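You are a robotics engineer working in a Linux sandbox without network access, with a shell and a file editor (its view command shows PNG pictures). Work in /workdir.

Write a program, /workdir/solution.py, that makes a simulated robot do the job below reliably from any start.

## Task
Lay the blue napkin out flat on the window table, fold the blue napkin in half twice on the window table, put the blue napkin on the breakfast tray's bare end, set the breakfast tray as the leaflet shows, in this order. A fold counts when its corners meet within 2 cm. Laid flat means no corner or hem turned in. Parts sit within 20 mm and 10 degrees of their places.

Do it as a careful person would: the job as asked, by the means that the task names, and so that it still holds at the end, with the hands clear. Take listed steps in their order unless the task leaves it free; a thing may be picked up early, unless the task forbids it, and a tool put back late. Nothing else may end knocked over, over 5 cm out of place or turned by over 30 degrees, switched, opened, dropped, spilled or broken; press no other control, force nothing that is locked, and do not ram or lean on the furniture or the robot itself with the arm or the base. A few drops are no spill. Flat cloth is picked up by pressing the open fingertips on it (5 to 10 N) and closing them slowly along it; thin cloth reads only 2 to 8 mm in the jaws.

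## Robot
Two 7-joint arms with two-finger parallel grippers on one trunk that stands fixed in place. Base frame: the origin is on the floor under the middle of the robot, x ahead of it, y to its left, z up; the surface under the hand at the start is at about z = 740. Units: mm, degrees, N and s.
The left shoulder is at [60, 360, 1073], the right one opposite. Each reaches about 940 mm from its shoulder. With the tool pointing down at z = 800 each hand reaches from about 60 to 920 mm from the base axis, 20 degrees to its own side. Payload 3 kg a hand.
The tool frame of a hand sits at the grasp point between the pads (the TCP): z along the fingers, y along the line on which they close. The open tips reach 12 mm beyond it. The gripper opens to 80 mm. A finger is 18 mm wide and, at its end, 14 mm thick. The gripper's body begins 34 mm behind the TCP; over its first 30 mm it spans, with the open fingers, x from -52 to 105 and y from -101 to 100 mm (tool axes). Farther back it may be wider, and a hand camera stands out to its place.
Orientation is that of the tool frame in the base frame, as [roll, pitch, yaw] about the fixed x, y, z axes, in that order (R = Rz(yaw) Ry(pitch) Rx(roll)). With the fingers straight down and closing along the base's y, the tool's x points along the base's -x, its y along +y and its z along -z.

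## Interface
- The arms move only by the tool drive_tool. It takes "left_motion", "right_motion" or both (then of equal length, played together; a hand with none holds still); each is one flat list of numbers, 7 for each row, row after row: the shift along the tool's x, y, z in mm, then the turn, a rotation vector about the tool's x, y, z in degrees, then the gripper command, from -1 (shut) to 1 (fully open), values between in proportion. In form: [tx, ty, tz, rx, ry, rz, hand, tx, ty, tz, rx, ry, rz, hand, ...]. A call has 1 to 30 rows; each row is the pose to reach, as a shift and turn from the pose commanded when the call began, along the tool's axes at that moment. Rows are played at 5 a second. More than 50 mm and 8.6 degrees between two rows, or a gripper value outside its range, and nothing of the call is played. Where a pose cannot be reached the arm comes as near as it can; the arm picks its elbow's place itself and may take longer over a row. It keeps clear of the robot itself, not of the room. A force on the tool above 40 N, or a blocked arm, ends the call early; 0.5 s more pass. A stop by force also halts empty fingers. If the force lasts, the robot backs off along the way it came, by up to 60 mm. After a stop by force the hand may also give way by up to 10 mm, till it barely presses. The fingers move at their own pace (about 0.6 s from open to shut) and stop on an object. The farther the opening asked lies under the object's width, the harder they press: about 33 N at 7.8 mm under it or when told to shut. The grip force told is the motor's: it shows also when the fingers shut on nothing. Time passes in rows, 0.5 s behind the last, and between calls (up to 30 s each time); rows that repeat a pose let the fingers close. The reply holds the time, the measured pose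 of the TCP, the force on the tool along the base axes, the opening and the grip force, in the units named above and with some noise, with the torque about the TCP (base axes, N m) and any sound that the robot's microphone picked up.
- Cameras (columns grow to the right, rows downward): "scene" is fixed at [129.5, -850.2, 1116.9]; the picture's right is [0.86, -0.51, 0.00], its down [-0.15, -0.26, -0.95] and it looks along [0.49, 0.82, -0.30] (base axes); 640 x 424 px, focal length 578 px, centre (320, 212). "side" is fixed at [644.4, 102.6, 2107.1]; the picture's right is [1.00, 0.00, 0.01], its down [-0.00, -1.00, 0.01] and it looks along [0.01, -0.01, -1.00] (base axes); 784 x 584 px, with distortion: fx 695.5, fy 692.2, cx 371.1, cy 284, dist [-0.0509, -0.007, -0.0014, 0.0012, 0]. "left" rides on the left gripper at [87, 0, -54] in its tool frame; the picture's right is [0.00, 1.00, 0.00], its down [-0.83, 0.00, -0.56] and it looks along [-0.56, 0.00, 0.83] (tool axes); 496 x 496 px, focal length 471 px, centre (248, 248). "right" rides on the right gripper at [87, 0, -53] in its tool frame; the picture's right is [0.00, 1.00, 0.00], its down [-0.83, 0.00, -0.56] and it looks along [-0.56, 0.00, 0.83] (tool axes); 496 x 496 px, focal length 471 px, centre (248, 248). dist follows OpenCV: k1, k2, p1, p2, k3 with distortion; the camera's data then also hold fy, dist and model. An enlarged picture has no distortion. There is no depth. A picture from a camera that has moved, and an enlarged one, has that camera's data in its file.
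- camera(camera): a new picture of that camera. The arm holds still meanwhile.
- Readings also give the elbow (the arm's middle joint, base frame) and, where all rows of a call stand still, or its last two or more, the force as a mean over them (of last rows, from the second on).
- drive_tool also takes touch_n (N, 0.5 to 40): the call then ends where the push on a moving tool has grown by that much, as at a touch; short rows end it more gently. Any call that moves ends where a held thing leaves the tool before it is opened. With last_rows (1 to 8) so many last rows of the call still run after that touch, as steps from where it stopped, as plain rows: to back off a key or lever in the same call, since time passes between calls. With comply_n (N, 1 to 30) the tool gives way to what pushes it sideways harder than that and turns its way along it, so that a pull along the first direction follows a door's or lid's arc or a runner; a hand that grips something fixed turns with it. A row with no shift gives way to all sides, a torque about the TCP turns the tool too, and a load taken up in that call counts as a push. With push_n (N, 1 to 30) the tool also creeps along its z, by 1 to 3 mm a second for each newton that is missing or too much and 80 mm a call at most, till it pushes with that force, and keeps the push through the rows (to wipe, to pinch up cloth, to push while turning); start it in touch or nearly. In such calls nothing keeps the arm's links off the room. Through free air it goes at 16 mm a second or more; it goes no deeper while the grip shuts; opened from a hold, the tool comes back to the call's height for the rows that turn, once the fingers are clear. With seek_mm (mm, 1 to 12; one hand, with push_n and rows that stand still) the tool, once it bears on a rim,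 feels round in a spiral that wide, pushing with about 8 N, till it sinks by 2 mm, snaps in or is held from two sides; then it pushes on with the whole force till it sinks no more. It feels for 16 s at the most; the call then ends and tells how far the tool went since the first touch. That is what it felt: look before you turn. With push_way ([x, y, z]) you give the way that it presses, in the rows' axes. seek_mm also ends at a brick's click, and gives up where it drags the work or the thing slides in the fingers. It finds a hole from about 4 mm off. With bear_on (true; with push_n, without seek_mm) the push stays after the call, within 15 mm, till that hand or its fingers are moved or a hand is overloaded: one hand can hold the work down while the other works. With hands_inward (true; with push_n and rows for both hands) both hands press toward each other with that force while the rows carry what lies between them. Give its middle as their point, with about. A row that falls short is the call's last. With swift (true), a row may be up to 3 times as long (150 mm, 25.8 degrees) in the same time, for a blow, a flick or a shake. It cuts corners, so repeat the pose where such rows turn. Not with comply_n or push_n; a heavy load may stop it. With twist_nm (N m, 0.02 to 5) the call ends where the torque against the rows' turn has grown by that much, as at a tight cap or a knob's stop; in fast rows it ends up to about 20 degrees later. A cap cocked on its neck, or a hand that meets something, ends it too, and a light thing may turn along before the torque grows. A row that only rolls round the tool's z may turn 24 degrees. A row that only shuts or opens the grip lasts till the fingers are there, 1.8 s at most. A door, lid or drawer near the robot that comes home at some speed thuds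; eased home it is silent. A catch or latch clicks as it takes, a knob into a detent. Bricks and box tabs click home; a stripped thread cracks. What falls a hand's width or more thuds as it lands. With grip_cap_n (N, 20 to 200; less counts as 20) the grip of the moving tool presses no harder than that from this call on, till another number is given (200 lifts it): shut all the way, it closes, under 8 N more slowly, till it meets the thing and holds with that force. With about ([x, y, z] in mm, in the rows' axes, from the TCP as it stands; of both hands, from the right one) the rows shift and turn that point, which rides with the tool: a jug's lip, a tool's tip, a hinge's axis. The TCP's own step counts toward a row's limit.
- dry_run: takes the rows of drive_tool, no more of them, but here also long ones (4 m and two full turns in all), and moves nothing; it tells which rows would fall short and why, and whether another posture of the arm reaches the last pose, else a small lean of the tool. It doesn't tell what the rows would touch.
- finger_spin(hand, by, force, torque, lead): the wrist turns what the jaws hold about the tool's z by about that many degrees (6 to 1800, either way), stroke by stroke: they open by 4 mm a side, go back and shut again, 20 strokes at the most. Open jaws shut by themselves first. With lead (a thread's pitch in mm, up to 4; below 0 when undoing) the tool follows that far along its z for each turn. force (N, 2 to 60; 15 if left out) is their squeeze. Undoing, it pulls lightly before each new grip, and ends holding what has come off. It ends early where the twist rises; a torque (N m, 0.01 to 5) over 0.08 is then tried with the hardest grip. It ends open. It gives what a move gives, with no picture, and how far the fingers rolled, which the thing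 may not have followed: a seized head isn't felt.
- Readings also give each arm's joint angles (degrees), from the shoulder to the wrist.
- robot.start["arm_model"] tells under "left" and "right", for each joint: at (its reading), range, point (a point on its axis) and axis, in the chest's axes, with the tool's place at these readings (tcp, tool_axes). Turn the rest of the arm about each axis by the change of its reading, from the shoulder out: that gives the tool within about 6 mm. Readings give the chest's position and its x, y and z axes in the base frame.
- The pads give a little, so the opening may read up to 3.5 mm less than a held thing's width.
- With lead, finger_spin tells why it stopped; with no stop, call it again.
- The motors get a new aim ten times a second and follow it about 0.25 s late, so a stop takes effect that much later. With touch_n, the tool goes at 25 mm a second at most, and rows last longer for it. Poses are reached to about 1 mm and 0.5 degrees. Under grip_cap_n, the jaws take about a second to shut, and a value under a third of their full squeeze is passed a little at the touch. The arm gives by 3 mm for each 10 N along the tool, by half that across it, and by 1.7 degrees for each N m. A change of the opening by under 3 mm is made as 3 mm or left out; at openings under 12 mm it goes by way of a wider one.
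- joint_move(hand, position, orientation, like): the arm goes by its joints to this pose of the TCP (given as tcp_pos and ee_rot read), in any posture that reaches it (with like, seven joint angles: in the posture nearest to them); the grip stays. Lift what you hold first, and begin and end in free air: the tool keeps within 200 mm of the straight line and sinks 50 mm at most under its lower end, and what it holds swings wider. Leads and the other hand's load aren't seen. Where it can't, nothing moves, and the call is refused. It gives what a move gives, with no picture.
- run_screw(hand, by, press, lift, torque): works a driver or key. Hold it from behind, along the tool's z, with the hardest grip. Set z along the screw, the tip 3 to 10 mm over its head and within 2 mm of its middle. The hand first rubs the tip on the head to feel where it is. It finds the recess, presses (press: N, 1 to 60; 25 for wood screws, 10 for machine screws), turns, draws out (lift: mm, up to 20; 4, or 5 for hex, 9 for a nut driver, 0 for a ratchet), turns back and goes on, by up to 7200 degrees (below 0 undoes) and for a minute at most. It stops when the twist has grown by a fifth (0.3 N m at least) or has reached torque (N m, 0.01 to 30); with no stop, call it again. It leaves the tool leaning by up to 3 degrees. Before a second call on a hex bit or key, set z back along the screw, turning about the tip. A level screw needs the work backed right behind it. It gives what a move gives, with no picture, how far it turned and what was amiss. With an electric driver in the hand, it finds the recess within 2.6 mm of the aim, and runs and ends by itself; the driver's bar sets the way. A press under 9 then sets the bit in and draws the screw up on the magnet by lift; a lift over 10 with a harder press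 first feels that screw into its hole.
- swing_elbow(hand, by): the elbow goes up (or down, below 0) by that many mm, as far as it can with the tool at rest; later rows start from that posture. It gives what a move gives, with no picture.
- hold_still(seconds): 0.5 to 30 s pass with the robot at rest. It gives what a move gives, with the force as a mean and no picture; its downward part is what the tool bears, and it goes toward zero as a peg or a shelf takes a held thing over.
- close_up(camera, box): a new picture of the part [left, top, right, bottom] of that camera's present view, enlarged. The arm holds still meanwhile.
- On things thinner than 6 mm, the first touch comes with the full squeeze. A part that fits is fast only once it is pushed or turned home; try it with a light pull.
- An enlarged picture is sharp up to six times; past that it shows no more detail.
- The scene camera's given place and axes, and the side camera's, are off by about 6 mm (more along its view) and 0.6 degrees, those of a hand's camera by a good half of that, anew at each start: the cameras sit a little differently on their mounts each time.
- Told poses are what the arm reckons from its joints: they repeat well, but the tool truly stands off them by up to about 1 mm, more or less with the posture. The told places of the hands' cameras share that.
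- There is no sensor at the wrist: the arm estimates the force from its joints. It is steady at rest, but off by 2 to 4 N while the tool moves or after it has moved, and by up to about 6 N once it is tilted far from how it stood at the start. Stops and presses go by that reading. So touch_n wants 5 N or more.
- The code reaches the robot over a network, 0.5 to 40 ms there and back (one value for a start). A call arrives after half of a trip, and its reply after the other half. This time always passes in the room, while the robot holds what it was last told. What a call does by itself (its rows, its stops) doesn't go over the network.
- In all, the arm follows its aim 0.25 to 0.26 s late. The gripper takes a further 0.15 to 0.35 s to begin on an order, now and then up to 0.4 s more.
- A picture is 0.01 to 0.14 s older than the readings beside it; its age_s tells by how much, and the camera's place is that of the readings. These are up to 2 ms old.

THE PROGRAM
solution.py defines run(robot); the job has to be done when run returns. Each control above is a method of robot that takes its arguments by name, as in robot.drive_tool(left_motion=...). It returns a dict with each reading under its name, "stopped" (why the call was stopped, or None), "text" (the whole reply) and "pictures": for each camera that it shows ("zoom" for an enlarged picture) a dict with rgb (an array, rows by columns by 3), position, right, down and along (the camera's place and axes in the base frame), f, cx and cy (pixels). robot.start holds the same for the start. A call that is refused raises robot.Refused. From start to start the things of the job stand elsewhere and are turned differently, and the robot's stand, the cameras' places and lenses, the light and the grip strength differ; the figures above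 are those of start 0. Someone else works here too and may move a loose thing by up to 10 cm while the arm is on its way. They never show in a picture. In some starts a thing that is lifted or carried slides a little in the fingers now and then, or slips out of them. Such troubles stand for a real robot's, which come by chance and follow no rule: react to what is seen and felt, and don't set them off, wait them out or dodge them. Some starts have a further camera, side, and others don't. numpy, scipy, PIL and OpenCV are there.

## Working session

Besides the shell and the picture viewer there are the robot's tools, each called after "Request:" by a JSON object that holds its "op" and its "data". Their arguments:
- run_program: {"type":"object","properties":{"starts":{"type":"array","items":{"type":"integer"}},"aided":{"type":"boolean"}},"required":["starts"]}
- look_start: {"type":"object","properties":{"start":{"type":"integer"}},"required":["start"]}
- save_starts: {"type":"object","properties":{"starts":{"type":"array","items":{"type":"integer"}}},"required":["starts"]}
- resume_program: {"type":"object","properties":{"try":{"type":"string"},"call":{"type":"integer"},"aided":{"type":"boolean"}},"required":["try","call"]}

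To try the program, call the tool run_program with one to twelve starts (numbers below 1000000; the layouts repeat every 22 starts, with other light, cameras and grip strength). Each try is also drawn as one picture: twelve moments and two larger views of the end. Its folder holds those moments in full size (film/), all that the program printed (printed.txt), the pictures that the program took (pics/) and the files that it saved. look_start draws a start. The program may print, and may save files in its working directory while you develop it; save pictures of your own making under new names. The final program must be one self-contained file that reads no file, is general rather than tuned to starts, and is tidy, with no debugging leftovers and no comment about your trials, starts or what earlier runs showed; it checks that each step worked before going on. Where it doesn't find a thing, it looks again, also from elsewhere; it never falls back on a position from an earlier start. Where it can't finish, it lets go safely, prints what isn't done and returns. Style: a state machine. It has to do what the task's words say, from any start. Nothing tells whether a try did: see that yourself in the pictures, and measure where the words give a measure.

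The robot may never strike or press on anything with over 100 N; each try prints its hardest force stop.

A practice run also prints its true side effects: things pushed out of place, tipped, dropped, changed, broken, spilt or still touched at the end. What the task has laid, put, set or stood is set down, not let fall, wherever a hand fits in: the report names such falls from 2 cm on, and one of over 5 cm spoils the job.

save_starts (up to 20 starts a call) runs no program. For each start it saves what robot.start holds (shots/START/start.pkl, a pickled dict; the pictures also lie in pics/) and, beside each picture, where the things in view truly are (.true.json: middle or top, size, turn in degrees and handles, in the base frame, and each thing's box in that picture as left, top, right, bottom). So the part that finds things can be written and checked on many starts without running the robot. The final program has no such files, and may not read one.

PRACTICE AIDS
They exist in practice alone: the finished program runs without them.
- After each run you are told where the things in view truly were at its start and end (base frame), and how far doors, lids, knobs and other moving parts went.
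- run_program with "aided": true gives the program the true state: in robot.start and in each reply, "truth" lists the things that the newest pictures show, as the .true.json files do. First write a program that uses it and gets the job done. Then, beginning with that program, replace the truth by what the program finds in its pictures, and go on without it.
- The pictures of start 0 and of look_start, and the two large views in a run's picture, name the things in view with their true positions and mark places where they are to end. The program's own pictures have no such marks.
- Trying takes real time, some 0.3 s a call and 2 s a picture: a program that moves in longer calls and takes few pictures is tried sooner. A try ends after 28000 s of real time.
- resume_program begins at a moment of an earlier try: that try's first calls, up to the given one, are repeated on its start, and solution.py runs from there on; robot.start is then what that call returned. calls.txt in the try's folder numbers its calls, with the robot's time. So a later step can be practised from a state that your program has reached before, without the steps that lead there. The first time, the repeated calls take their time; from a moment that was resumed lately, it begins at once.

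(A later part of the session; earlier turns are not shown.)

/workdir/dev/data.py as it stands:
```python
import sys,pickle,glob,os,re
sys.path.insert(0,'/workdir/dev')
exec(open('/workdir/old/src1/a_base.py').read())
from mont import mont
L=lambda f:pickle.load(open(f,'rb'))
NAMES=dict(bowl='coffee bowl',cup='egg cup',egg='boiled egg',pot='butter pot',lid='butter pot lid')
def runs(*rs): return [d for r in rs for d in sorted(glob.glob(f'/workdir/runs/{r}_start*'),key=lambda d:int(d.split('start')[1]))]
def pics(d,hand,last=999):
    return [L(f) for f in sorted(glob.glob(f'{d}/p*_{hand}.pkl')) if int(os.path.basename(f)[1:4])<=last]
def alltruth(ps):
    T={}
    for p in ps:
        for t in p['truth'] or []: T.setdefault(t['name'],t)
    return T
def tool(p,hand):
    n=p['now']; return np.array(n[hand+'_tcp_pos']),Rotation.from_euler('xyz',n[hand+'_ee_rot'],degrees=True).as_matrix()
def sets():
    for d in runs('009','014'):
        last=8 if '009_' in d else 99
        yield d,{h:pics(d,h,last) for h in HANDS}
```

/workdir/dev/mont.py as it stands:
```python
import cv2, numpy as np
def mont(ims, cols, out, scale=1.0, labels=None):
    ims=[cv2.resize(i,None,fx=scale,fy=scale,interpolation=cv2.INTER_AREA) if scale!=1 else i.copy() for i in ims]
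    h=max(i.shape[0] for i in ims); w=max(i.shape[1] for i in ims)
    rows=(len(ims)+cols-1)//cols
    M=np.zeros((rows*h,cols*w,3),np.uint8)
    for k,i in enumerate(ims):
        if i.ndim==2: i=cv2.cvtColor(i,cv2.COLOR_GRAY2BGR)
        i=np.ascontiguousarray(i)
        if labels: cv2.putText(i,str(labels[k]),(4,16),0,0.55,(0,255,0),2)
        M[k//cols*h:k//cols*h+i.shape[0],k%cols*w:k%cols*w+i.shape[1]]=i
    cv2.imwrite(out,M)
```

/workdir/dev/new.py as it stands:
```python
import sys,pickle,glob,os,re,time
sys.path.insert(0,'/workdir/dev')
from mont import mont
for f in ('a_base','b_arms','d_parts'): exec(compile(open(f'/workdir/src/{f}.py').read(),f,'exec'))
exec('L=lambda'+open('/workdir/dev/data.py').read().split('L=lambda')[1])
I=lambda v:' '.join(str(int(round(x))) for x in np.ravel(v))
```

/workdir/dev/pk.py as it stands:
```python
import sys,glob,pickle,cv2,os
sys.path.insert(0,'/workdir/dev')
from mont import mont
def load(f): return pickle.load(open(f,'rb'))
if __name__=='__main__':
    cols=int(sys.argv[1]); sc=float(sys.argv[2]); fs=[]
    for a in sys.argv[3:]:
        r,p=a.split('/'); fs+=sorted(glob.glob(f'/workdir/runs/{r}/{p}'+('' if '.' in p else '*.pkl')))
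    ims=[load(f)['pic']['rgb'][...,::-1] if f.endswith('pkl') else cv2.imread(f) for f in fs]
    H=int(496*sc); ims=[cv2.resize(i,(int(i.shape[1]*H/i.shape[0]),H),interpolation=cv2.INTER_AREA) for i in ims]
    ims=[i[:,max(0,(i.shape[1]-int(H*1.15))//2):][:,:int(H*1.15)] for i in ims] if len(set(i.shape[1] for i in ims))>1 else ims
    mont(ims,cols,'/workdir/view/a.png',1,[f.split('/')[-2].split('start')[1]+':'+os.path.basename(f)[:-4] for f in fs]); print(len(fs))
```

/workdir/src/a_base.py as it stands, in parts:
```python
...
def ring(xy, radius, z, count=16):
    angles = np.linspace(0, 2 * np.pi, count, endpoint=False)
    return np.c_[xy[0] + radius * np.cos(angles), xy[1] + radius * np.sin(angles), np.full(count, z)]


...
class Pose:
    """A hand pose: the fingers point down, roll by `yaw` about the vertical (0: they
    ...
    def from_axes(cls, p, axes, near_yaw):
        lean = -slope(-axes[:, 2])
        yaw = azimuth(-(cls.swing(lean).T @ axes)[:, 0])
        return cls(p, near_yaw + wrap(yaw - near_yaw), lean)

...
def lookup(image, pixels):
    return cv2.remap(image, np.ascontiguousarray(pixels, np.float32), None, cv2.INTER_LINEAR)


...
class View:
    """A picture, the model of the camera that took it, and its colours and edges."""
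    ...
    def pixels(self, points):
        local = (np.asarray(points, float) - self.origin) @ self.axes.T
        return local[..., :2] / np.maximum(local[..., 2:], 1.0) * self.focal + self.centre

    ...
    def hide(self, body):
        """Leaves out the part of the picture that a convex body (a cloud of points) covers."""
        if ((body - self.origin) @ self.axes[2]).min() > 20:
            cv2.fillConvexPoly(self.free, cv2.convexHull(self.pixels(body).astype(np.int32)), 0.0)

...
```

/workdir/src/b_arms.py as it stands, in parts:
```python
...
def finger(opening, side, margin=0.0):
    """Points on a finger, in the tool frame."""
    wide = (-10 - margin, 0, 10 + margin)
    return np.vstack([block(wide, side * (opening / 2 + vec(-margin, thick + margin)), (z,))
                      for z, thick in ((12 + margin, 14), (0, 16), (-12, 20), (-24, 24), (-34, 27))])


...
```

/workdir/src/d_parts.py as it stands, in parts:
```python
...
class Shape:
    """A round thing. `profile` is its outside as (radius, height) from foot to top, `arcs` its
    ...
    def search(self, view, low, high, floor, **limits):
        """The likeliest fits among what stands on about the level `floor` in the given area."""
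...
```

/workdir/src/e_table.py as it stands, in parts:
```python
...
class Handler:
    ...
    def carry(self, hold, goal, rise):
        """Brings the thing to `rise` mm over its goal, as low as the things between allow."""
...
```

Request:
{"op": "run_program", "data": {"starts": [46,47,51,52,53,56,58,60,61,63,64,65], "aided": true}}

```text
start 46: the program ran to its end; ended at 213 s after 145 calls; force stops 0; side effects: none; picture: runs/016_start46/film.png
truly, at the start (base frame, mm): blue napkin middle [734.0, -50.0, 761.0], its own corners [[727.0, -28.0, 741.0], [821.0, 9.0, 746.0], [679.0, -101.0, 744.0], [627.0, -83.0, 742.0]], 20% lying open; window table top [925.0, -50.0, 740.0], turned -90.0 degrees; breakfast tray's bare end top [673.0, 275.0, 747.0], turned -90.0 degrees; coffee bowl middle [765.0, -325.0, 782.0], turned -90.0 degrees; egg cup middle [823.0, -480.0, 767.0], turned -172.0 degrees; butter pot middle [653.0, -498.0, 760.0], turned 151.0 degrees; boiled egg middle [715.0, -420.0, 780.0], turned -90.0 degrees; butter pot lid middle [632.0, -405.0, 767.0], turned -90.0 degrees; crockery board middle [710.0, -360.0, 751.0], turned -90.0 degrees; breakfast tray middle [745.0, 275.0, 750.0], turned -90.0 degrees
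truly, at the end (base frame, mm): blue napkin middle [734.0, -51.0, 761.0], its own corners [[727.0, -28.0, 741.0], [821.0, 9.0, 746.0], [679.0, -101.0, 744.0], [627.0, -83.0, 742.0]], 20% lying open; window table top [925.0, -50.0, 740.0], turned -90.0 degrees; breakfast tray's bare end top [673.0, 275.0, 747.0], turned -90.0 degrees; coffee bowl middle [854.0, 327.0, 777.0], turned -70.0 degrees; egg cup middle [880.0, 206.0, 768.0], turned -158.0 degrees; butter pot middle [803.0, 207.0, 767.0], turned -134.0 degrees; boiled egg middle [685.0, -322.0, 772.0], turned -163.0 degrees; butter pot lid middle [803.0, 208.0, 795.0], turned -75.0 degrees; breakfast tray middle [745.0, 275.0, 750.0], turned -90.0 degrees; crockery board middle [710.0, -361.0, 751.0], turned -90.0 degrees

start 47: the program ran to its end; ended at 237 s after 160 calls; force stops 0; side effects: none; picture: runs/016_start47/film.png
truly, at the start (base frame, mm): blue napkin middle [755.0, 51.0, 759.0], its own corners [[747.0, 77.0, 741.0], [790.0, 158.0, 750.0], [720.0, -1.0, 754.0], [667.0, -19.0, 744.0]], 21% lying open; window table top [925.0, 50.0, 740.0], turned -90.0 degrees; breakfast tray's bare end top [673.0, 375.0, 747.0], turned -90.0 degrees; coffee bowl middle [765.0, -225.0, 782.0], turned -90.0 degrees; egg cup middle [709.0, -388.0, 761.0], turned -170.0 degrees; butter pot middle [791.0, -401.0, 760.0], turned 121.0 degrees; boiled egg middle [715.0, -320.0, 780.0], turned -90.0 degrees; butter pot lid middle [624.0, -277.0, 767.0], turned 116.0 degrees; breakfast tray middle [745.0, 375.0, 750.0], turned -90.0 degrees; crockery board middle [710.0, -260.0, 751.0], turned -90.0 degrees
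truly, at the end (base frame, mm): blue napkin middle [755.0, 51.0, 759.0], its own corners [[747.0, 77.0, 741.0], [790.0, 158.0, 750.0], [720.0, -1.0, 754.0], [667.0, -19.0, 744.0]], 21% lying open; window table top [925.0, 50.0, 740.0], turned -90.0 degrees; breakfast tray's bare end top [673.0, 375.0, 747.0], turned -90.0 degrees; coffee bowl middle [855.0, 425.0, 777.0], turned -70.0 degrees; egg cup middle [885.0, 305.0, 768.0], turned -178.0 degrees; butter pot middle [805.0, 305.0, 767.0], turned -139.0 degrees; boiled egg middle [886.0, 305.0, 795.0], turned -48.0 degrees; butter pot lid middle [804.0, 305.0, 795.0], turned 123.0 degrees; breakfast tray middle [745.0, 375.0, 750.0], turned -90.0 degrees; crockery board middle [711.0, -261.0, 751.0], turned -90.0 degrees

start 51: the program ran to its end; ended at 239 s after 160 calls; force stops 0; side effects: none; picture: runs/016_start51/film.png
truly, at the start (base frame, mm): blue napkin middle [719.0, 51.0, 758.0], its own corners [[718.0, 83.0, 741.0], [783.0, 136.0, 746.0], [671.0, -26.0, 741.0], [620.0, -3.0, 748.0]], 21% lying open; window table top [925.0, 50.0, 740.0], turned -90.0 degrees; breakfast tray's bare end top [673.0, 375.0, 747.0], turned -90.0 degrees; coffee bowl middle [772.0, -230.0, 782.0], turned -83.0 degrees; egg cup middle [847.0, -376.0, 761.0], turned -125.0 degrees; butter pot middle [565.0, -222.0, 766.0], turned 66.0 degrees; boiled egg middle [772.0, -331.0, 779.0], turned -5.0 degrees; butter pot lid middle [631.0, -315.0, 767.0], turned -88.0 degrees; breakfast tray middle [745.0, 375.0, 750.0], turned -90.0 degrees
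truly, at the end (base frame, mm): blue napkin middle [719.0, 50.0, 758.0], its own corners [[718.0, 83.0, 741.0], [783.0, 136.0, 747.0], [671.0, -26.0, 741.0], [621.0, -6.0, 747.0]], 21% lying open; window table top [925.0, 50.0, 740.0], turned -90.0 degrees; breakfast tray's bare end top [673.0, 375.0, 747.0], turned -90.0 degrees; coffee bowl middle [854.0, 428.0, 777.0], turned -66.0 degrees; egg cup middle [883.0, 307.0, 768.0], turned -64.0 degrees; butter pot middle [802.0, 306.0, 767.0], turned 124.0 degrees; boiled egg middle [883.0, 307.0, 793.0], turned -4.0 degrees; butter pot lid middle [801.0, 307.0, 795.0], turned -70.0 degrees; breakfast tray middle [745.0, 375.0, 750.0], turned -90.0 degrees; crockery board middle [707.0, -267.0, 751.0], turned -88.0 degrees

start 52: the program crashed; ended at 164 s after 120 calls; force stops 1, the hardest at 40 N; side effects: none; picture: runs/016_start52/film.png
truly, at the start (base frame, mm): blue napkin middle [716.0, 63.0, 760.0], its own corners [[721.0, 94.0, 741.0], [766.0, 163.0, 752.0], [681.0, -27.0, 741.0], [641.0, -21.0, 741.0]], 20% lying open; window table top [925.0, 50.0, 740.0], turned -90.0 degrees; breakfast tray's bare end top [673.0, 375.0, 747.0], turned -90.0 degrees; coffee bowl middle [765.0, -225.0, 782.0], turned -90.0 degrees; egg cup middle [844.0, -319.0, 768.0], turned -14.0 degrees; butter pot middle [609.0, -215.0, 772.0], turned 31.0 degrees; boiled egg middle [715.0, -320.0, 780.0], turned -90.0 degrees; butter pot lid middle [632.0, -305.0, 767.0], turned -90.0 degrees; crockery board middle [710.0, -260.0, 751.0], turned -90.0 degrees; breakfast tray middle [745.0, 375.0, 750.0], turned -90.0 degrees
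truly, at the end (base frame, mm): blue napkin middle [717.0, 65.0, 758.0], its own corners [[725.0, 96.0, 741.0], [767.0, 164.0, 750.0], [681.0, -27.0, 741.0], [639.0, -23.0, 745.0]], 19% lying open; window table top [925.0, 50.0, 740.0], turned -90.0 degrees; breakfast tray's bare end top [673.0, 375.0, 747.0], turned -90.0 degrees; coffee bowl middle [851.0, 428.0, 777.0], turned -88.0 degrees; egg cup middle [844.0, -319.0, 768.0], turned -14.0 degrees; butter pot middle [658.0, 108.0, 763.0], turned -113.0 degrees; boiled egg middle [554.0, -5.0, 761.0], turned -34.0 degrees; butter pot lid middle [590.0, 35.0, 755.0], turned -90.0 degrees; breakfast tray middle [745.0, 375.0, 750.0], turned -90.0 degrees; crockery board middle [710.0, -260.0, 751.0], turned -90.0 degrees
Traceback (most recent call last):
  File "expc", line 17, in run
KeyError: <<run_path>.Shape object at 0x7f4ddbb44b00>

start 53: the program crashed; ended at 5 s after 10 calls; force stops 0; side effects: none; picture: runs/016_start53/film.png
truly, at the start (base frame, mm): blue napkin middle [684.0, 140.0, 760.0], its own corners [[674.0, 174.0, 741.0], [752.0, 217.0, 742.0], [643.0, 74.0, 741.0], [596.0, 64.0, 750.0]], 20% lying open; window table top [925.0, 150.0, 740.0], turned -90.0 degrees; breakfast tray's bare end top [673.0, 475.0, 747.0], turned -90.0 degrees; coffee bowl middle [765.0, -125.0, 782.0], turned -90.0 degrees; egg cup middle [768.0, -319.0, 761.0], turned -17.0 degrees; butter pot middle [624.0, -300.0, 760.0], turned 30.0 degrees; boiled egg middle [715.0, -220.0, 780.0], turned -90.0 degrees; butter pot lid middle [615.0, -132.0, 767.0], turned 123.0 degrees; crockery board middle [710.0, -160.0, 751.0], turned -90.0 degrees
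truly, at the end (base frame, mm): blue napkin middle [684.0, 140.0, 760.0], its own corners [[674.0, 174.0, 741.0], [752.0, 217.0, 742.0], [643.0, 74.0, 741.0], [596.0, 64.0, 750.0]], 20% lying open; window table top [925.0, 150.0, 740.0], turned -90.0 degrees; breakfast tray's bare end top [673.0, 475.0, 747.0], turned -90.0 degrees; coffee bowl middle [765.0, -125.0, 782.0], turned -90.0 degrees; egg cup middle [768.0, -319.0, 761.0], turned -17.0 degrees; butter pot middle [624.0, -300.0, 760.0], turned 30.0 degrees; boiled egg middle [715.0, -220.0, 780.0], turned -90.0 degrees; butter pot lid middle [615.0, -132.0, 767.0], turned 123.0 degrees; breakfast tray middle [745.0, 475.0, 750.0], turned -90.0 degrees; crockery board middle [710.0, -160.0, 751.0], turned -90.0 degrees
Traceback (most recent call last):
  File "expc", line 6, in run
  File "e_table", line 54, in see_mats
<run_path>.Setback: the mats are not all in sight

start 56: the program ran to its end; ended at 230 s after 156 calls; force stops 0; side effects: none; picture: runs/016_start56/film.png
truly, at the start (base frame, mm): blue napkin middle [743.0, 76.0, 761.0], its own corners [[742.0, 99.0, 741.0], [833.0, 126.0, 750.0], [690.0, 36.0, 741.0], [637.0, 81.0, 745.0]], 19% lying open; window table top [925.0, 50.0, 740.0], turned -90.0 degrees; breakfast tray's bare end top [673.0, 375.0, 747.0], turned -90.0 degrees; coffee bowl middle [765.0, -225.0, 782.0], turned -90.0 degrees; egg cup middle [845.0, -383.0, 761.0], turned -50.0 degrees; butter pot middle [572.0, -167.0, 767.0], turned -28.0 degrees; boiled egg middle [715.0, -320.0, 780.0], turned -90.0 degrees; butter pot lid middle [626.0, -289.0, 767.0], turned 85.0 degrees; crockery board middle [710.0, -260.0, 751.0], turned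 -90.0 degrees
truly, at the end (base frame, mm): blue napkin middle [743.0, 76.0, 761.0], its own corners [[742.0, 99.0, 741.0], [833.0, 126.0, 750.0], [690.0, 36.0, 741.0], [637.0, 82.0, 745.0]], 20% lying open; window table top [925.0, 50.0, 740.0], turned -90.0 degrees; breakfast tray's bare end top [673.0, 375.0, 747.0], turned -90.0 degrees; coffee bowl middle [858.0, 429.0, 777.0], turned -70.0 degrees; egg cup middle [887.0, 308.0, 768.0], turned 52.0 degrees; butter pot middle [806.0, 307.0, 767.0], turned 73.0 degrees; boiled egg middle [887.0, 307.0, 794.0], turned -73.0 degrees; butter pot lid middle [805.0, 307.0, 795.0], turned 115.0 degrees; breakfast tray middle [745.0, 375.0, 750.0], turned -90.0 degrees; crockery board middle [710.0, -260.0, 751.0], turned -90.0 degrees

start 58: the program crashed; ended at 124 s after 85 calls; force stops 0; side effects: none; picture: runs/016_start58/film.png
truly, at the start (base frame, mm): blue napkin middle [774.0, 54.0, 759.0], its own corners [[782.0, 84.0, 741.0], [830.0, 149.0, 749.0], [733.0, 0.0, 752.0], [704.0, -36.0, 749.0]], 17% lying open; window table top [925.0, 50.0, 740.0], turned -90.0 degrees; breakfast tray's bare end top [673.0, 375.0, 747.0], turned -90.0 degrees; coffee bowl middle [765.0, -225.0, 782.0], turned -90.0 degrees; egg cup middle [800.0, -378.0, 767.0], turned -107.0 degrees; butter pot middle [707.0, -409.0, 760.0], turned 106.0 degrees; boiled egg middle [715.0, -320.0, 780.0], turned -90.0 degrees; butter pot lid middle [643.0, -258.0, 767.0], turned 80.0 degrees; crockery board middle [710.0, -260.0, 751.0], turned -90.0 degrees
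truly, at the end (base frame, mm): blue napkin middle [774.0, 54.0, 759.0], its own corners [[782.0, 84.0, 741.0], [830.0, 149.0, 749.0], [733.0, 0.0, 752.0], [704.0, -36.0, 749.0]], 17% lying open; window table top [925.0, 50.0, 740.0], turned -90.0 degrees; breakfast tray's bare end top [673.0, 375.0, 747.0], turned -90.0 degrees; coffee bowl middle [858.0, 427.0, 777.0], turned -74.0 degrees; egg cup middle [653.0, 84.0, 761.0], turned -90.0 degrees; butter pot middle [707.0, -409.0, 760.0], turned 106.0 degrees; boiled egg middle [590.0, 33.0, 767.0], turned -90.0 degrees; butter pot lid middle [643.0, -258.0, 767.0], turned 80.0 degrees; breakfast tray middle [745.0, 375.0, 750.0], turned -90.0 degrees; crockery board middle [710.0, -260.0, 751.0], turned -90.0 degrees
Traceback (most recent call last):
  File "expc", line 17, in run
KeyError: <<run_path>.Shape object at 0x7fc66f5d1bd0>

start 60: the program ran to its end; ended at 231 s after 158 calls; force stops 0; side effects: none; picture: runs/016_start60/film.png
truly, at the start (base frame, mm): blue napkin middle [752.0, 150.0, 760.0], its own corners [[763.0, 183.0, 741.0], [830.0, 225.0, 742.0], [713.0, 99.0, 755.0], [647.0, 91.0, 752.0]], 21% lying open; window table top [925.0, 150.0, 740.0], turned -90.0 degrees; breakfast tray's bare end top [673.0, 475.0, 747.0], turned -90.0 degrees; coffee bowl middle [771.0, -129.0, 782.0], turned -90.0 degrees; egg cup middle [597.0, -281.0, 767.0], turned 108.0 degrees; butter pot middle [590.0, -30.0, 760.0], turned 33.0 degrees; boiled egg middle [720.0, -224.0, 780.0], turned -90.0 degrees; butter pot lid middle [629.0, -188.0, 767.0], turned -145.0 degrees; crockery board middle [715.0, -164.0, 751.0], turned -90.0 degrees; breakfast tray middle [745.0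, 475.0, 750.0], turned -90.0 degrees
truly, at the end (base frame, mm): blue napkin middle [752.0, 150.0, 760.0], its own corners [[763.0, 183.0, 741.0], [830.0, 225.0, 742.0], [713.0, 99.0, 755.0], [647.0, 91.0, 752.0]], 21% lying open; window table top [925.0, 150.0, 740.0], turned -90.0 degrees; breakfast tray's bare end top [673.0, 475.0, 747.0], turned -90.0 degrees; coffee bowl middle [851.0, 528.0, 777.0], turned -71.0 degrees; egg cup middle [882.0, 411.0, 768.0], turned 106.0 degrees; butter pot middle [800.0, 413.0, 767.0], turned 134.0 degrees; boiled egg middle [882.0, 411.0, 793.0], turned -74.0 degrees; butter pot lid middle [800.0, 413.0, 795.0], turned -130.0 degrees; breakfast tray middle [745.0, 475.0, 750.0], turned -90.0 degrees; crockery board middle [716.0, -164.0, 751.0], turned -90.0 degrees

start 61: the program crashed; ended at 5 s after 10 calls; force stops 0; side effects: none; picture: runs/016_start61/film.png
truly, at the start (base frame, mm): blue napkin middle [724.0, 178.0, 759.0], its own corners [[720.0, 205.0, 741.0], [766.0, 282.0, 751.0], [693.0, 138.0, 753.0], [658.0, 84.0, 757.0]], 18% lying open; window table top [925.0, 150.0, 740.0], turned -90.0 degrees; breakfast tray's bare end top [673.0, 475.0, 747.0], turned -90.0 degrees; coffee bowl middle [765.0, -125.0, 782.0], turned -90.0 degrees; egg cup middle [814.0, -273.0, 769.0], turned -158.0 degrees; butter pot middle [571.0, -84.0, 766.0], turned -85.0 degrees; boiled egg middle [715.0, -220.0, 780.0], turned -90.0 degrees; butter pot lid middle [625.0, -229.0, 767.0], turned 86.0 degrees; crockery board middle [710.0, -160.0, 751.0], turned -90.0 degrees
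truly, at the end (base frame, mm): blue napkin middle [724.0, 178.0, 759.0], its own corners [[720.0, 205.0, 741.0], [766.0, 282.0, 751.0], [693.0, 138.0, 753.0], [658.0, 84.0, 757.0]], 18% lying open; window table top [925.0, 150.0, 740.0], turned -90.0 degrees; breakfast tray's bare end top [673.0, 475.0, 747.0], turned -90.0 degrees; coffee bowl middle [765.0, -125.0, 782.0], turned -90.0 degrees; egg cup middle [814.0, -273.0, 769.0], turned -158.0 degrees; butter pot middle [571.0, -84.0, 766.0], turned -85.0 degrees; boiled egg middle [715.0, -220.0, 780.0], turned -90.0 degrees; butter pot lid middle [625.0, -229.0, 767.0], turned 86.0 degrees; breakfast tray middle [745.0, 475.0, 750.0], turned -90.0 degrees; crockery board middle [710.0, -160.0, 751.0], turned -90.0 degrees
Traceback (most recent call last):
  File "expc", line 6, in run
  File "e_table", line 54, in see_mats
<run_path>.Setback: the mats are not all in sight

start 63: the program ran to its end; ended at 219 s after 153 calls; force stops 0; side effects: none; picture: runs/016_start63/film.png
truly, at the start (base frame, mm): blue napkin middle [749.0, 33.0, 759.0], its own corners [[738.0, 65.0, 741.0], [835.0, 109.0, 744.0], [734.0, -38.0, 741.0], [662.0, -30.0, 741.0]], 21% lying open; window table top [925.0, 50.0, 740.0], turned -90.0 degrees; breakfast tray's bare end top [673.0, 375.0, 747.0], turned -90.0 degrees; coffee bowl middle [765.0, -225.0, 782.0], turned -90.0 degrees; egg cup middle [552.0, -258.0, 761.0], turned -81.0 degrees; butter pot middle [592.0, -128.0, 760.0], turned 71.0 degrees; boiled egg middle [762.0, -334.0, 779.0], turned 167.0 degrees; butter pot lid middle [632.0, -305.0, 767.0], turned -90.0 degrees; crockery board middle [710.0, -260.0, 751.0], turned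 -90.0 degrees; breakfast tray middle [745.0, 375.0, 750.0], turned -90.0 degrees
truly, at the end (base frame, mm): blue napkin middle [749.0, 33.0, 759.0], its own corners [[738.0, 65.0, 741.0], [835.0, 109.0, 744.0], [734.0, -38.0, 741.0], [662.0, -30.0, 741.0]], 21% lying open; window table top [925.0, 50.0, 740.0], turned -90.0 degrees; breakfast tray's bare end top [673.0, 375.0, 747.0], turned -90.0 degrees; coffee bowl middle [849.0, 421.0, 777.0], turned -78.0 degrees; egg cup middle [878.0, 307.0, 768.0], turned -6.0 degrees; butter pot middle [802.0, 307.0, 767.0], turned 70.0 degrees; boiled egg middle [879.0, 306.0, 795.0], turned 165.0 degrees; butter pot lid middle [650.0, 107.0, 755.0], turned -89.0 degrees; breakfast tray middle [745.0, 375.0, 750.0], turned -90.0 degrees; crockery board middle [710.0, -260.0, 751.0], turned -90.0 degrees

start 64: the program ran to its end; ended at 258 s after 170 calls; force stops 0; side effects: none; picture: runs/016_start64/film.png
truly, at the start (base frame, mm): blue napkin middle [765.0, -26.0, 758.0], its own corners [[758.0, 8.0, 741.0], [855.0, 34.0, 743.0], [709.0, -93.0, 741.0], [655.0, -81.0, 754.0]], 21% lying open; window table top [925.0, -50.0, 740.0], turned -90.0 degrees; breakfast tray's bare end top [673.0, 275.0, 747.0], turned -90.0 degrees; coffee bowl middle [765.0, -325.0, 782.0], turned -90.0 degrees; egg cup middle [790.0, -515.0, 761.0], turned -173.0 degrees; butter pot middle [575.0, -247.0, 760.0], turned -71.0 degrees; boiled egg middle [715.0, -420.0, 780.0], turned -90.0 degrees; butter pot lid middle [632.0, -405.0, 767.0], turned -90.0 degrees; crockery board middle [710.0, -360.0, 751.0], turned -90.0 degrees
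truly, at the end (base frame, mm): blue napkin middle [765.0, -26.0, 758.0], its own corners [[758.0, 8.0, 741.0], [855.0, 34.0, 743.0], [709.0, -93.0, 741.0], [655.0, -81.0, 754.0]], 21% lying open; window table top [925.0, -50.0, 740.0], turned -90.0 degrees; breakfast tray's bare end top [673.0, 275.0, 747.0], turned -90.0 degrees; coffee bowl middle [859.0, 329.0, 777.0], turned -70.0 degrees; egg cup middle [896.0, 201.0, 773.0], turned -119.0 degrees; butter pot middle [809.0, 207.0, 767.0], turned -14.0 degrees; boiled egg middle [888.0, 201.0, 797.0], turned -61.0 degrees; butter pot lid middle [808.0, 207.0, 795.0], turned -73.0 degrees; breakfast tray middle [745.0, 275.0, 750.0], turned -90.0 degrees; crockery board middle [710.0, -360.0, 751.0], turned -90.0 degrees

start 65: the program ran to its end; ended at 234 s after 156 calls; force stops 0; side effects: none; picture: runs/016_start65/film.png
truly, at the start (base frame, mm): blue napkin middle [741.0, 91.0, 758.0], its own corners [[763.0, 126.0, 741.0], [825.0, 158.0, 746.0], [693.0, 47.0, 755.0], [644.0, 24.0, 745.0]], 20% lying open; window table top [925.0, 100.0, 740.0], turned -90.0 degrees; breakfast tray's bare end top [673.0, 425.0, 747.0], turned -90.0 degrees; coffee bowl middle [765.0, -175.0, 782.0], turned -90.0 degrees; egg cup middle [806.0, -349.0, 761.0], turned -108.0 degrees; butter pot middle [546.0, -129.0, 760.0], turned 178.0 degrees; boiled egg middle [715.0, -270.0, 780.0], turned -90.0 degrees; butter pot lid middle [614.0, -237.0, 767.0], turned -34.0 degrees; crockery board middle [710.0, -210.0, 751.0], turned -90.0 degrees; breakfast tray middle [745.0, 425.0, 750.0], turned -90.0 degrees
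truly, at the end (base frame, mm): blue napkin middle [741.0, 91.0, 758.0], its own corners [[763.0, 126.0, 741.0], [825.0, 158.0, 746.0], [693.0, 47.0, 755.0], [644.0, 24.0, 745.0]], 20% lying open; window table top [925.0, 100.0, 740.0], turned -90.0 degrees; breakfast tray's bare end top [673.0, 425.0, 747.0], turned -90.0 degrees; coffee bowl middle [858.0, 477.0, 777.0], turned -62.0 degrees; egg cup middle [888.0, 357.0, 768.0], turned -108.0 degrees; butter pot middle [804.0, 356.0, 767.0], turned -82.0 degrees; boiled egg middle [888.0, 357.0, 795.0], turned -58.0 degrees; butter pot lid middle [803.0, 357.0, 795.0], turned -19.0 degrees; breakfast tray middle [745.0, 425.0, 750.0], turned -90.0 degrees; crockery board middle [710.0, -210.0, 751.0], turned -90.0 degrees
```

```bash
cd /workdir; for s in 46 52 58 63 64; do echo == $s; grep -B3 -E 'SETBACK|STOP|NOTE' runs/016_start$s/log.txt | grep -v -E ' plan |carry level|^--' | cut -c1-230 | head -14; done; grep -h 'RESULT egg\[' runs/016_*/log.txt;  grep -h 'down egg ' runs/016_*/log.txt | grep -v cup| tr '\n' ' '; grep -h survey runs/016_*/log.txt | cut -c1-110
```

```text
== 46
#78 114s grasped egg
#79 116s   STOP stopped in row 6 (right hand): the held thing left the tool; the commanded pose is now the measured one L[490 265 1100|-0] w80.1 fz-1 R[685 -317 805|30] w21.3 fz-0
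#79 116s SETBACK the egg has slipped out L[490 265 1100|-0] w80.1 fz-1 R[685 -317 805|30] w21.3 fz-0
#83 118s crockery egg[683 -318 765 t0 s0.34 err -2.0 4.0 -2.9 T90] butter pot[655 -501 775 t0 s0.72 err 1.9 -3.0 -4.8 T0] lid[627 -406 767 t0 s0.55 err -4.5 -0.3 6.1 T0]
#85 122s see egg[691 -308 760 t0 s0.32 err 6.2 14.2 -7.7 T90]
#85 122s SETBACK the egg is not where it was L[490 266 1100|-0] w80.1 fz-2 R[682 -317 827|30] w79.5 fz-0
== 52
#42 54s RESULT bowl[846 429 809 t0 s0.78 err -5.4 1.6 1.3 T0]
#44 54s crockery egg cup[846 -320 797 t39 s0.59 err -11.3 -2.0 13.1 T29] egg[715 -317 774 t0 s0.67 err 0.3 2.6 -2.0 T0] butter pot[608 -213 792 t0 s0.77 err -1.0 2.3 0.5 T0] lid[628 -302 766 t0 s0.55 err -4.2 3.1 5.0 T0]
#44 54s SETBACK there is no room to grasp the egg cup L[491 366 1101|-0] w80.2 fz1 R[468 -266 1120|-0] w79.4 fz0
#48 55s crockery egg cup[855 -319 791 t39 s0.58 err -2.0 -1.0 6.2 T29] egg[715 -317 775 t0 s0.64 err -0.0 2.8 -1.3 T0] butter pot[608 -213 792 t0 s0.77 err -0.8 2.5 0.5 T0] lid[628 -302 765 t0 s0.56 err -3.7 3.4 4.2 T0]
#48 55s SETBACK there is no room to grasp the egg cup L[490 366 1100|-0] w80.2 fz1 R[470 -266 1120|0] w79.4 fz0
#61 72s down egg -0.1
#63 76s put egg[591 34 763 t0 s1.00 err -0.4 -1.0 -0.1 T0]
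#64 79s SETBACK there is no room to grasp the egg L[491 367 1100|-0] w80.2 fz0 R[472 -267 1121|0] w80.2 fz1
#77 94s down egg -0.5
#79 97s put egg[590 35 762 t0 s1.00 err 0.4 0.6 -0.5 T0]
#80 100s SETBACK there is no room to grasp the egg L[490 366 1101|0] w80.2 fz1 R[471 -267 1120|0] w80.2 fz0
#89 109s grasped butter pot
#91 112s held butter pot[589 34 849 t6 s0.68 err 1.9 1.2 -2.4 T0] expected butter pot[590 34 851 t0 s1.00 err 0.6 -0.0 -0.5 T0] 0.67
#92 114s   STOP stopped in row 5 (right hand): the force on the tool passed its limit at 40 N (the readings are from after the stop); the commanded pose is now the measured one L[490 366 1099|0] w80.2 fz1 R[595 39 817|45] w48.6 fz
== 58
#58 80s see egg cup[589 32 781 t0 s0.64 err 0.8 -0.2 -0.8 T0]
#61 86s grasped egg cup
#63 89s SETBACK the egg cup was missed L[589 32 836|-60] w68.5 fz-1 R[471 -268 1119|0] w79.9 fz-1
#67 92s crockery egg cup[778 -432 792 t35 s0.35 err 113.4 -518.5 13.6 T0] egg[717 -320 773 t0 s0.66 err 1.6 0.3 -2.7 T0] butter pot[711 -411 774 t0 s0.60 err 4.3 -1.8 -6.3 T0] lid[639 -258 765 t0 s0.57 err -3.6 -0.0 4.0 T0]
#69 97s see egg cup[790 -492 797 t22 s0.29 err 130.6 -571.7 16.5 T0]
#69 97s SETBACK the egg cup is not where it was L[490 364 1100|0] w79.9 fz1 R[808 -425 836|15] w79.9 fz1
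== 63
#146 212s grasped lid
#147 214s   STOP stopped in row 7 (left hand): the held thing left the tool; the commanded pose is now the measured one L[670 132 824|-45] w0.0 fz1 R[470 -270 1120|0] w79.9 fz-1
#147 214s SETBACK the lid has slipped out L[670 132 824|-45] w0.0 fz1 R[470 -270 1120|0] w79.9 fz-1
#151 217s crockery
#151 217s SETBACK not found L[490 363 1100|-0] w79.9 fz1 R[470 -270 1120|0] w79.9 fz-1
== 64
#90 138s held egg[897 211 830 t24 s0.44 err 6.4 3.5 -9.9 T1] expected egg[890 207 841 t0 s1.00 err 1.0 0.3 0.6 T1] 0.2
#90 138s see egg cup[910 201 802 t35 s0.40 err 17.2 -10.1 10.5 T19]
#90 138s SETBACK the egg cup is not where it was L[890 207 848|-150] w41.0 fz0 R[469 -366 1119|0] w79.7 fz1
#94 145s crockery butter pot[575 -246 776 t0 s0.75 err 0.5 0.8 -3.5 T0] lid[629 -404 764 t0 s0.64 err -3.2 0.8 3.5 T0]
#96 148s see egg[574 4 759 t0 s0.03 err -313.7 -197.3 -34.2 T21]
#96 148s SETBACK the egg is not where it was L[490 267 1100|-0] w79.9 fz-1 R[588 10 824|60] w79.7 fz3
#105 160s grasped butter pot
#106 162s   STOP stopped in row 7 (right hand): the held thing left the tool; the commanded pose is now the measured one L[490 267 1100|0] w79.9 fz0 R[583 -126 812|45] w4.3 fz0
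#106 162s SETBACK the butter pot has slipped out L[490 267 1100|0] w79.9 fz0 R[583 -126 812|45] w4.3 fz0
#102 147s RESULT egg[890 303 789 t0 s0.63 err 3.8 -1.8 -2.0 T1]
#98 147s RESULT egg[883 308 789 t0 s0.55 err -0.2 0.7 -0.2 T1]
#98 142s RESULT egg[890 308 790 t0 s0.52 err 3.1 1.3 -0.3 T2]
#100 144s RESULT egg[884 415 791 t0 s0.44 err 2.3 3.9 1.7 T2]
#98 140s RESULT egg[889 304 782 t1 s0.66 err 9.7 -2.4 -9.2 T8]
#98 145s RESULT egg[894 357 788 t0 s0.56 err 6.3 0.2 -2.6 T5]
#84 118s down egg 1.1 #96 141s down egg 7.4 #80 118s down egg -0.4 #92 141s down egg 6.5 #61 72s down egg -0.1 #77 94s down egg -0.5 #80 114s down egg -0.2 #92 136s down egg 8.3 #82 117s down egg 0.6 #82 116s down egg 0.2 #94 138s down egg 7.4 #80 112s down egg 0.1 #92 134s down egg 0.1 #80 117s down egg -2.0 #80 117s down egg -0.5 #92 139s down egg 6.2 #10 4s survey [0.58 0.49] ['3 0 -3', '1 -1 -5'] edge 520.0 mid -46 ['110 51', '139 -70', '62 -69']
#10 4s survey [0.53 0.61] ['-1 -2 -1', '-2 -4 -1'] edge 522.0 mid 50 ['109 52', '140 -68', '63 -67']
#10 4s survey [0.52 0.53] ['2 2 0', '-4 -3 2'] edge 521.0 mid 54 ['107 51', '138 -69', '61 -68']
#10 4s survey [0.61 0.42] ['-4 0 0', '0 -2 6'] edge 520.0 mid 54 ['110 52', '141 -68', '64 -67']
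#10 3s survey [0.57 0.51] ['-2 -2 1', '2 -3 -1'] edge 523.0 mid 54 ['110 51', '140 -69', '62 -69']
#10 3s survey [0.51 0.47] ['0 2 -5', '2 4 -2'] edge 522.0 mid 52 ['110 52', '140 -69', '62 -68']
#10 4s survey [0.65 0.44] ['2 -1 -3', '-3 2 3'] edge 521.0 mid 153 ['110 51', '140 -69', '63 -68']
#10 4s survey [0.52 0.55] ['-1 4 -3', '0 0 0'] edge 520.0 mid 50 ['110 52', '140 -67', '64 -67']
#10 4s survey [0.58 0.45] ['-5 1 7', '1 4 -1'] edge 524.0 mid -46 ['110 53', '142 -70', '63 -68']
#10 4s survey [0.54 0.41] ['-2 0 0', '-3 4 2'] edge 523.0 mid 104 ['110 52', '141 -69', '63 -68']
```

```bash
cd /workdir; sed -n 12,24p runs/016_start64/log.txt | cut -c1-220; echo; grep -h ' held ' runs/016_*/log.txt | python -c "
import sys,re
for l in sys.stdin:
    m=re.search(r'expected .*err (\S+) (\S+) (\S+) T(\d+)\] (\S+)',l); m2=re.search(r'held .*? s(\S+) err',l)
    e=[float(x) for x in m.groups()]
    if max(map(abs,e[:3]))>2.8 or e[3]>5 or float(m2.group(1))>max(.4,e[4]+.12): print(l.strip())
"; tail -12 runs/016_start64/log.txt | cut -c1-200; python dev/pk.py 4 .75 016_start53/p010 016_start61/p010 016_start46/p083 016_start46/p085 016_start64/p067 016_start64/p090 016_start52/p044 016_start63/p15*_zoom.pkl
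```

```text
#27 34s see bowl[619 12 801 t1 s0.69 err 0.6 -0.1 0.8 T0]
#27 34s plan left 584 -23 792 -45 6 7 2.1
#30 40s grasped bowl
#30 40s carry level 776.0
#32 44s held bowl[859 328 823 t14 s0.06 err 8.8 -4.8 -4.4 T4] expected bowl[858 329 831 t1 s1.00 err 2.3 2.0 2.5 T4] 0.04
#34 48s down bowl 2.5
#36 51s put bowl[859 329 811 t1 s1.00 err -0.3 0.7 3.5 T0]
#40 54s RESULT bowl[857 331 812 t1 s0.78 err -1.6 1.8 4.7 T0]
#42 54s crockery egg cup[796 -516 774 t0 s0.53 err 6.1 -1.0 -7.9 T0] egg[720 -420 770 t0 s0.70 err 4.7 0.4 -6.4 T0] butter pot[576 -246 777 t0 s0.77 err 0.5 1.0 -3.3 T0] lid[628 -403 766 t0 s0.62 err -3.7 1.5 5.0 T0]
#42 54s plan right 796 -516 773 0 0 0 0.6
#44 58s see egg cup[790 -516 781 t0 s0.72 err 0.3 -0.8 -0.9 T0]
#44 58s plan right 790 -516 780 0 0 0 0.6
#47 63s grasped egg cup

#152 229s down lid 0.3
#154 232s put lid[591 14 749 t0 s1.00 err 0.6 -0.9 0.3 T0]
#155 235s plan left 591 14 769 -45 0 0 0.3
#157 239s see lid[591 15 750 t0 s0.67 err 1.5 -0.5 0.9 T0]
#157 239s plan left 591 14 770 -45 0 0 0.3
#160 245s grasped lid
#160 245s carry level 776.0
#162 248s held lid[813 209 838 t4 s0.63 err 0.3 -0.2 0.7 T1] expected lid[812 210 838 t0 s1.00 err -0.4 0.5 0.7 T1] 0.63
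#162 248s see butter pot[811 207 786 t3 s0.65 err 2.7 -1.6 -0.7 T0]
#164 252s down lid 6.4
#166 256s put lid[812 206 796 t3 s1.00 err 3.6 -0.4 6.7 T0]
#170 258s RESULT lid[813 209 791 t3 s0.57 err 5.2 1.8 1.7 T0]
9Traceback (most recent call last):
  File "<string>", line 5, in <module>
    e=[float(x) for x in m.groups()]
                         ^^^^^^^^
AttributeError: 'NoneType' object has no attribute 'groups'
```

View /workdir/view/a.png

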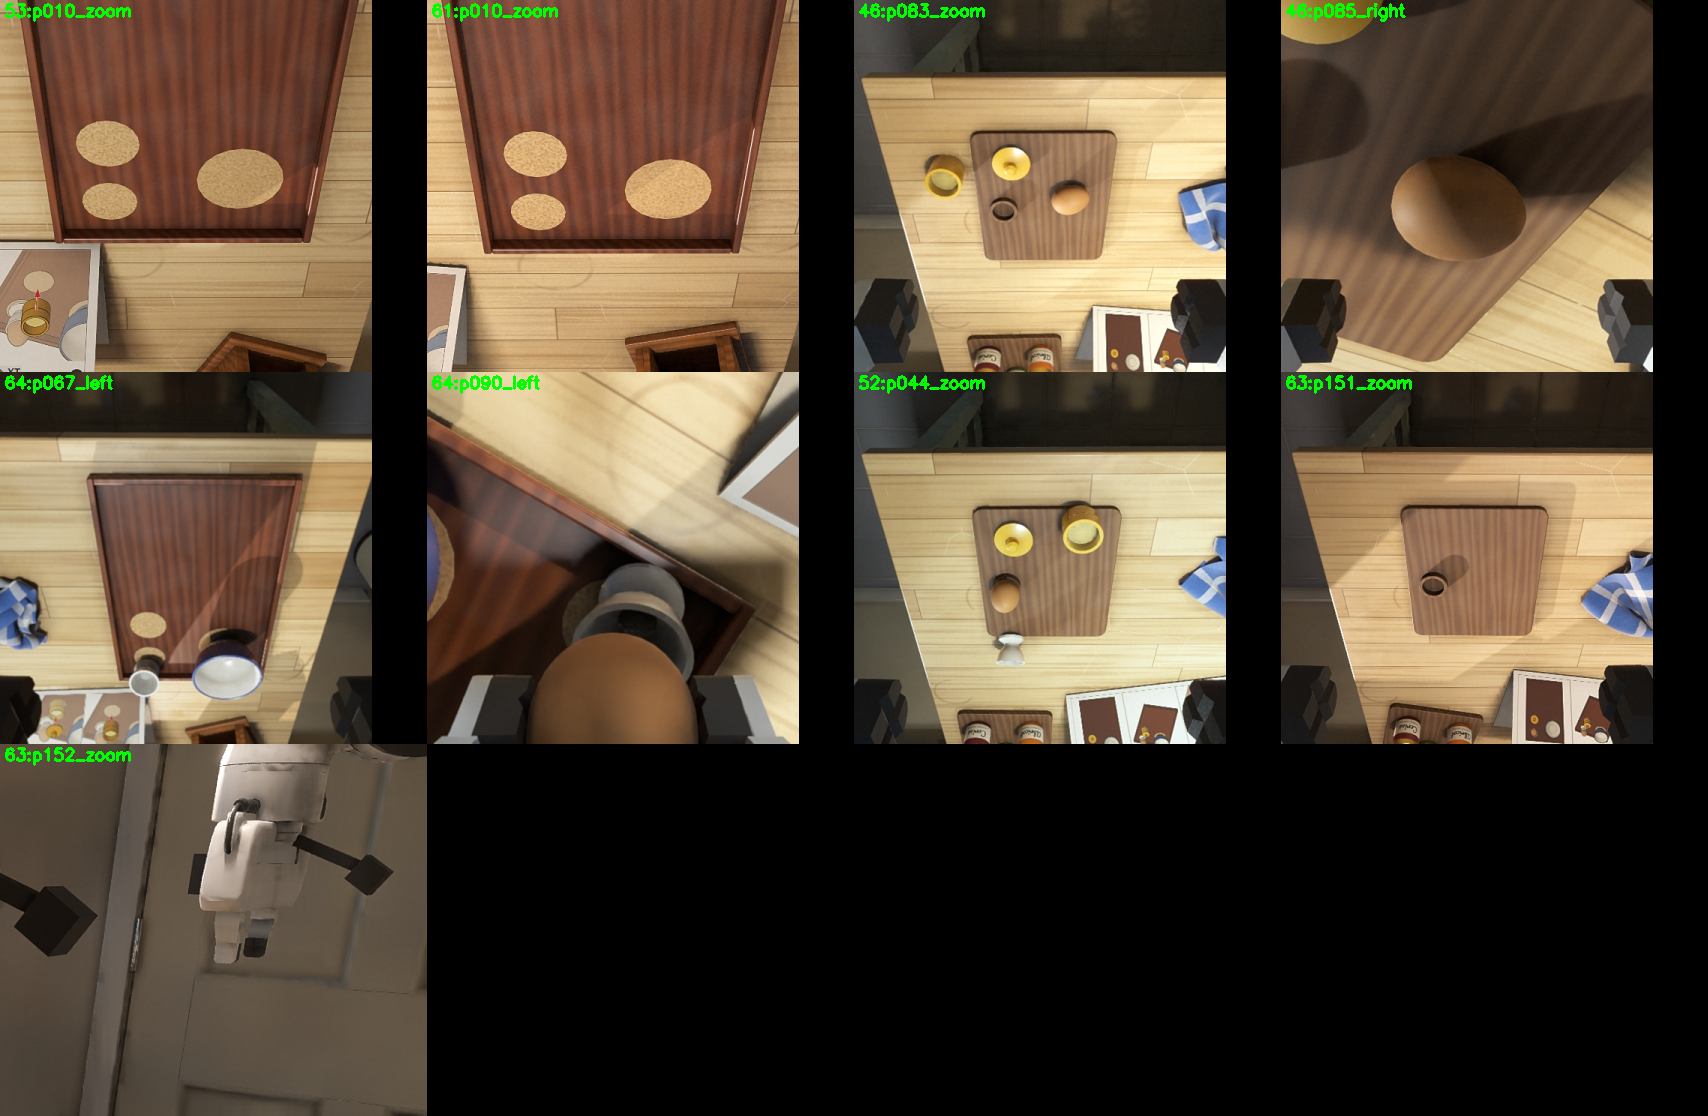

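```bash
cd /workdir; sed -n 25,48p runs/016_start64/log.txt | grep -v 'carry level' | cut -c1-170; cat > dev/t.py <<'E'
exec(open('/workdir/dev/new.py').read())
def V(f,h):
    p=L(f); tp,R=tool(p,h); v=View(p['pic'],R@p['mount'][h]); P=Pose.from_axes(tp,R,0)
    for s in(-1,1): v.hide(P.carry(finger(p['now'][h+'_width'],s,1.5)))
    return v,{t['name']:t for t in p['truth']}
if __name__=='__main__':
  for f in sorted(glob.glob('runs/016_start64/p0[6-9]*.pkl')):
    t=[t for t in L(f)['truth'] if t['name']=='egg cup'][0]; print(f[-14:],t['centre'],t['tilt'],end=';')
  print()
  for d in runs('016'):
    v,T=V(d+'/p010_zoom.pkl','left'); c=vec(*T['breakfast tray']['centre'][:2]); out=[]
    for xy in((106,52),(137,-69),(60,-68)):
        best=max(((Shape('m',[(r,0),(r,1)],[(r,.5,360,48)],(0,0),[(r-6,0,'cork')]).fit(v,(*(c+xy),748,0,0),sink=.5,tilting=0),r) for r in (np.arange(38,43) if xy[1]>0 else np.arange(24,31))),key=lambda a:a[0].score)
        out.append(f'{I(best[0].place[:2]-c)} r{best[1]} {best[0].score:.2f}')
    px=v.pixels(ring(c+(60,0),25,747))[None]; px2=v.pixels(ring(c+(60,-68),15,747))[None]
    print(d[-2:],out,lookup(v.channels,px).mean((0,1)).round(2),lookup(v.channels,px2).mean((0,1)).round(2))
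E
python dev/t.py
```

```text
#49 69s held egg cup[590 14 856 t2 s0.61 err 1.3 -0.2 -0.3 T0] expected egg cup[590 14 855 t0 s1.00 err 0.7 -0.5 -0.9 T0] 0.61
#51 72s down egg cup -1.1
#53 75s put egg cup[590 14 781 t0 s1.00 err 0.5 0.3 -1.1 T0]
#54 78s plan left 590 14 780 -30 17 -10 18.4
#56 81s see egg cup[591 15 783 t0 s0.71 err 0.7 0.8 0.6 T0]
#56 81s plan left 591 15 782 -30 17 -10 18.4
#59 87s grasped egg cup
#61 90s held egg cup[890 207 816 t24 s0.77 err -7.5 -0.0 1.0 T1] expected egg cup[890 207 818 t0 s1.00 err 1.4 -0.0 1.3 T1] 0.62
#63 95s down egg cup 4.1
#65 98s put egg cup[890 207 793 t0 s1.00 err -7.1 7.2 -1.9 T19]
#69 101s RESULT egg cup[895 202 795 t21 s0.70 err 5.6 2.4 1.5 T19]
#71 101s crockery egg[720 -420 769 t0 s0.69 err 4.8 0.1 -6.7 T0] butter pot[575 -247 778 t0 s0.76 err 0.1 0.4 -2.4 T0] lid[629 -404 765 t0 s0.61 err -3.1 1.0 3.8 T0]
#71 101s plan right 720 -420 776 15 0 0 0.4
#73 105s see egg[715 -421 776 t0 s0.74 err 0.3 -0.8 -0.3 T0]
#73 105s plan right 715 -421 783 15 0 0 0.4
#76 110s grasped egg
#78 114s held egg[590 15 789 t4 s0.73 err 1.2 -0.0 -3.4 T0] expected egg[590 14 797 t0 s1.00 err 0.6 -0.6 4.6 T0] 0.28
#80 117s down egg -2.0
#82 120s put egg[590 15 761 t0 s1.00 err 1.2 2.5 -2.0 T0]
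#83 124s plan left 590 15 768 -150 23 14 9.9
#85 129s see egg[590 11 764 t0 s0.56 err 0.6 -2.0 0.8 T0]
/p061_left.pkl [889.0, 207.0, 796.0] 1;/p067_left.pkl [897.0, 200.0, 774.0] 19;/p068_left.pkl [897.0, 200.0, 774.0] 19;/p069_zoom.pkl [897.0, 200.0, 774.0] 19;p070_right.pkl [897.0, 200.0, 774.0] 19;/p071_zoom.pkl [897.0, 200.0, 774.0] 19;p073_right.pkl [897.0, 200.0, 774.0] 19;p078_right.pkl [897.0, 200.0, 774.0] 19;/p085_left.pkl [897.0, 200.0, 774.0] 19;/p090_left.pkl [897.0, 200.0, 774.0] 19;/p091_zoom.pkl [897.0, 200.0, 774.0] 19;p093_right.pkl [896.0, 201.0, 773.0] 19;/p094_zoom.pkl [896.0, 201.0, 773.0] 19;p096_right.pkl [896.0, 201.0, 773.0] 19;/p097_zoom.pkl [896.0, 201.0, 773.0] 19;p099_right.pkl [896.0, 201.0, 773.0] 19;
46 ['108 52 r40 0.85', '136 -69 r26 0.85', '61 -67 r28 0.85'] [4.47 0.73 0.32] [5.11 0.29 0.59]
47 ['109 50 r40 0.81', '139 -71 r26 0.83', '63 -69 r28 0.83'] [4.47 0.7  0.32] [5.14 0.24 0.43]
51 ['108 53 r40 0.84', '137 -68 r26 0.83', '62 -66 r28 0.85'] [4.52 0.69 0.33] [5.2  0.3  0.52]
52 ['106 53 r40 0.86', '136 -68 r26 0.86', '60 -66 r28 0.87'] [4.58 0.72 0.42] [5.28 0.22 0.53]
53 ['104 51 r40 0.75', '134 -70 r26 0.82', '59 -68 r28 0.80'] [4.32 0.79 0.45] [5.06 0.28 0.54]
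56 ['110 53 r40 0.74', '141 -69 r26 0.79', '64 -67 r28 0.77'] [4.51 0.78 0.4 ] [5.2  0.33 0.62]
58 ['110 52 r40 0.80', '140 -70 r26 0.82', '63 -68 r28 0.81'] [4.57 0.7  0.38] [5.22 0.23 0.47]
60 ['107 56 r40 0.88', '137 -66 r26 0.87', '61 -64 r28 0.87'] [4.58 0.71 0.23] [5.22 0.24 0.45]
61 ['106 55 r40 0.79', '136 -66 r26 0.81', '61 -65 r28 0.81'] [4.41 0.77 0.4 ] [5.16 0.32 0.55]
63 ['105 50 r40 0.80', '135 -71 r26 0.85', '59 -69 r28 0.84'] [4.44 0.64 0.27] [5.1  0.26 0.54]
64 ['111 54 r40 0.78', '142 -68 r26 0.76', '65 -66 r28 0.79'] [4.53 0.62 0.35] [5.12 0.21 0.48]
65 ['111 53 r40 0.78', '141 -69 r26 0.80', '64 -67 r28 0.80'] [4.55 0.72 0.43] [5.27 0.22 0.52]
```

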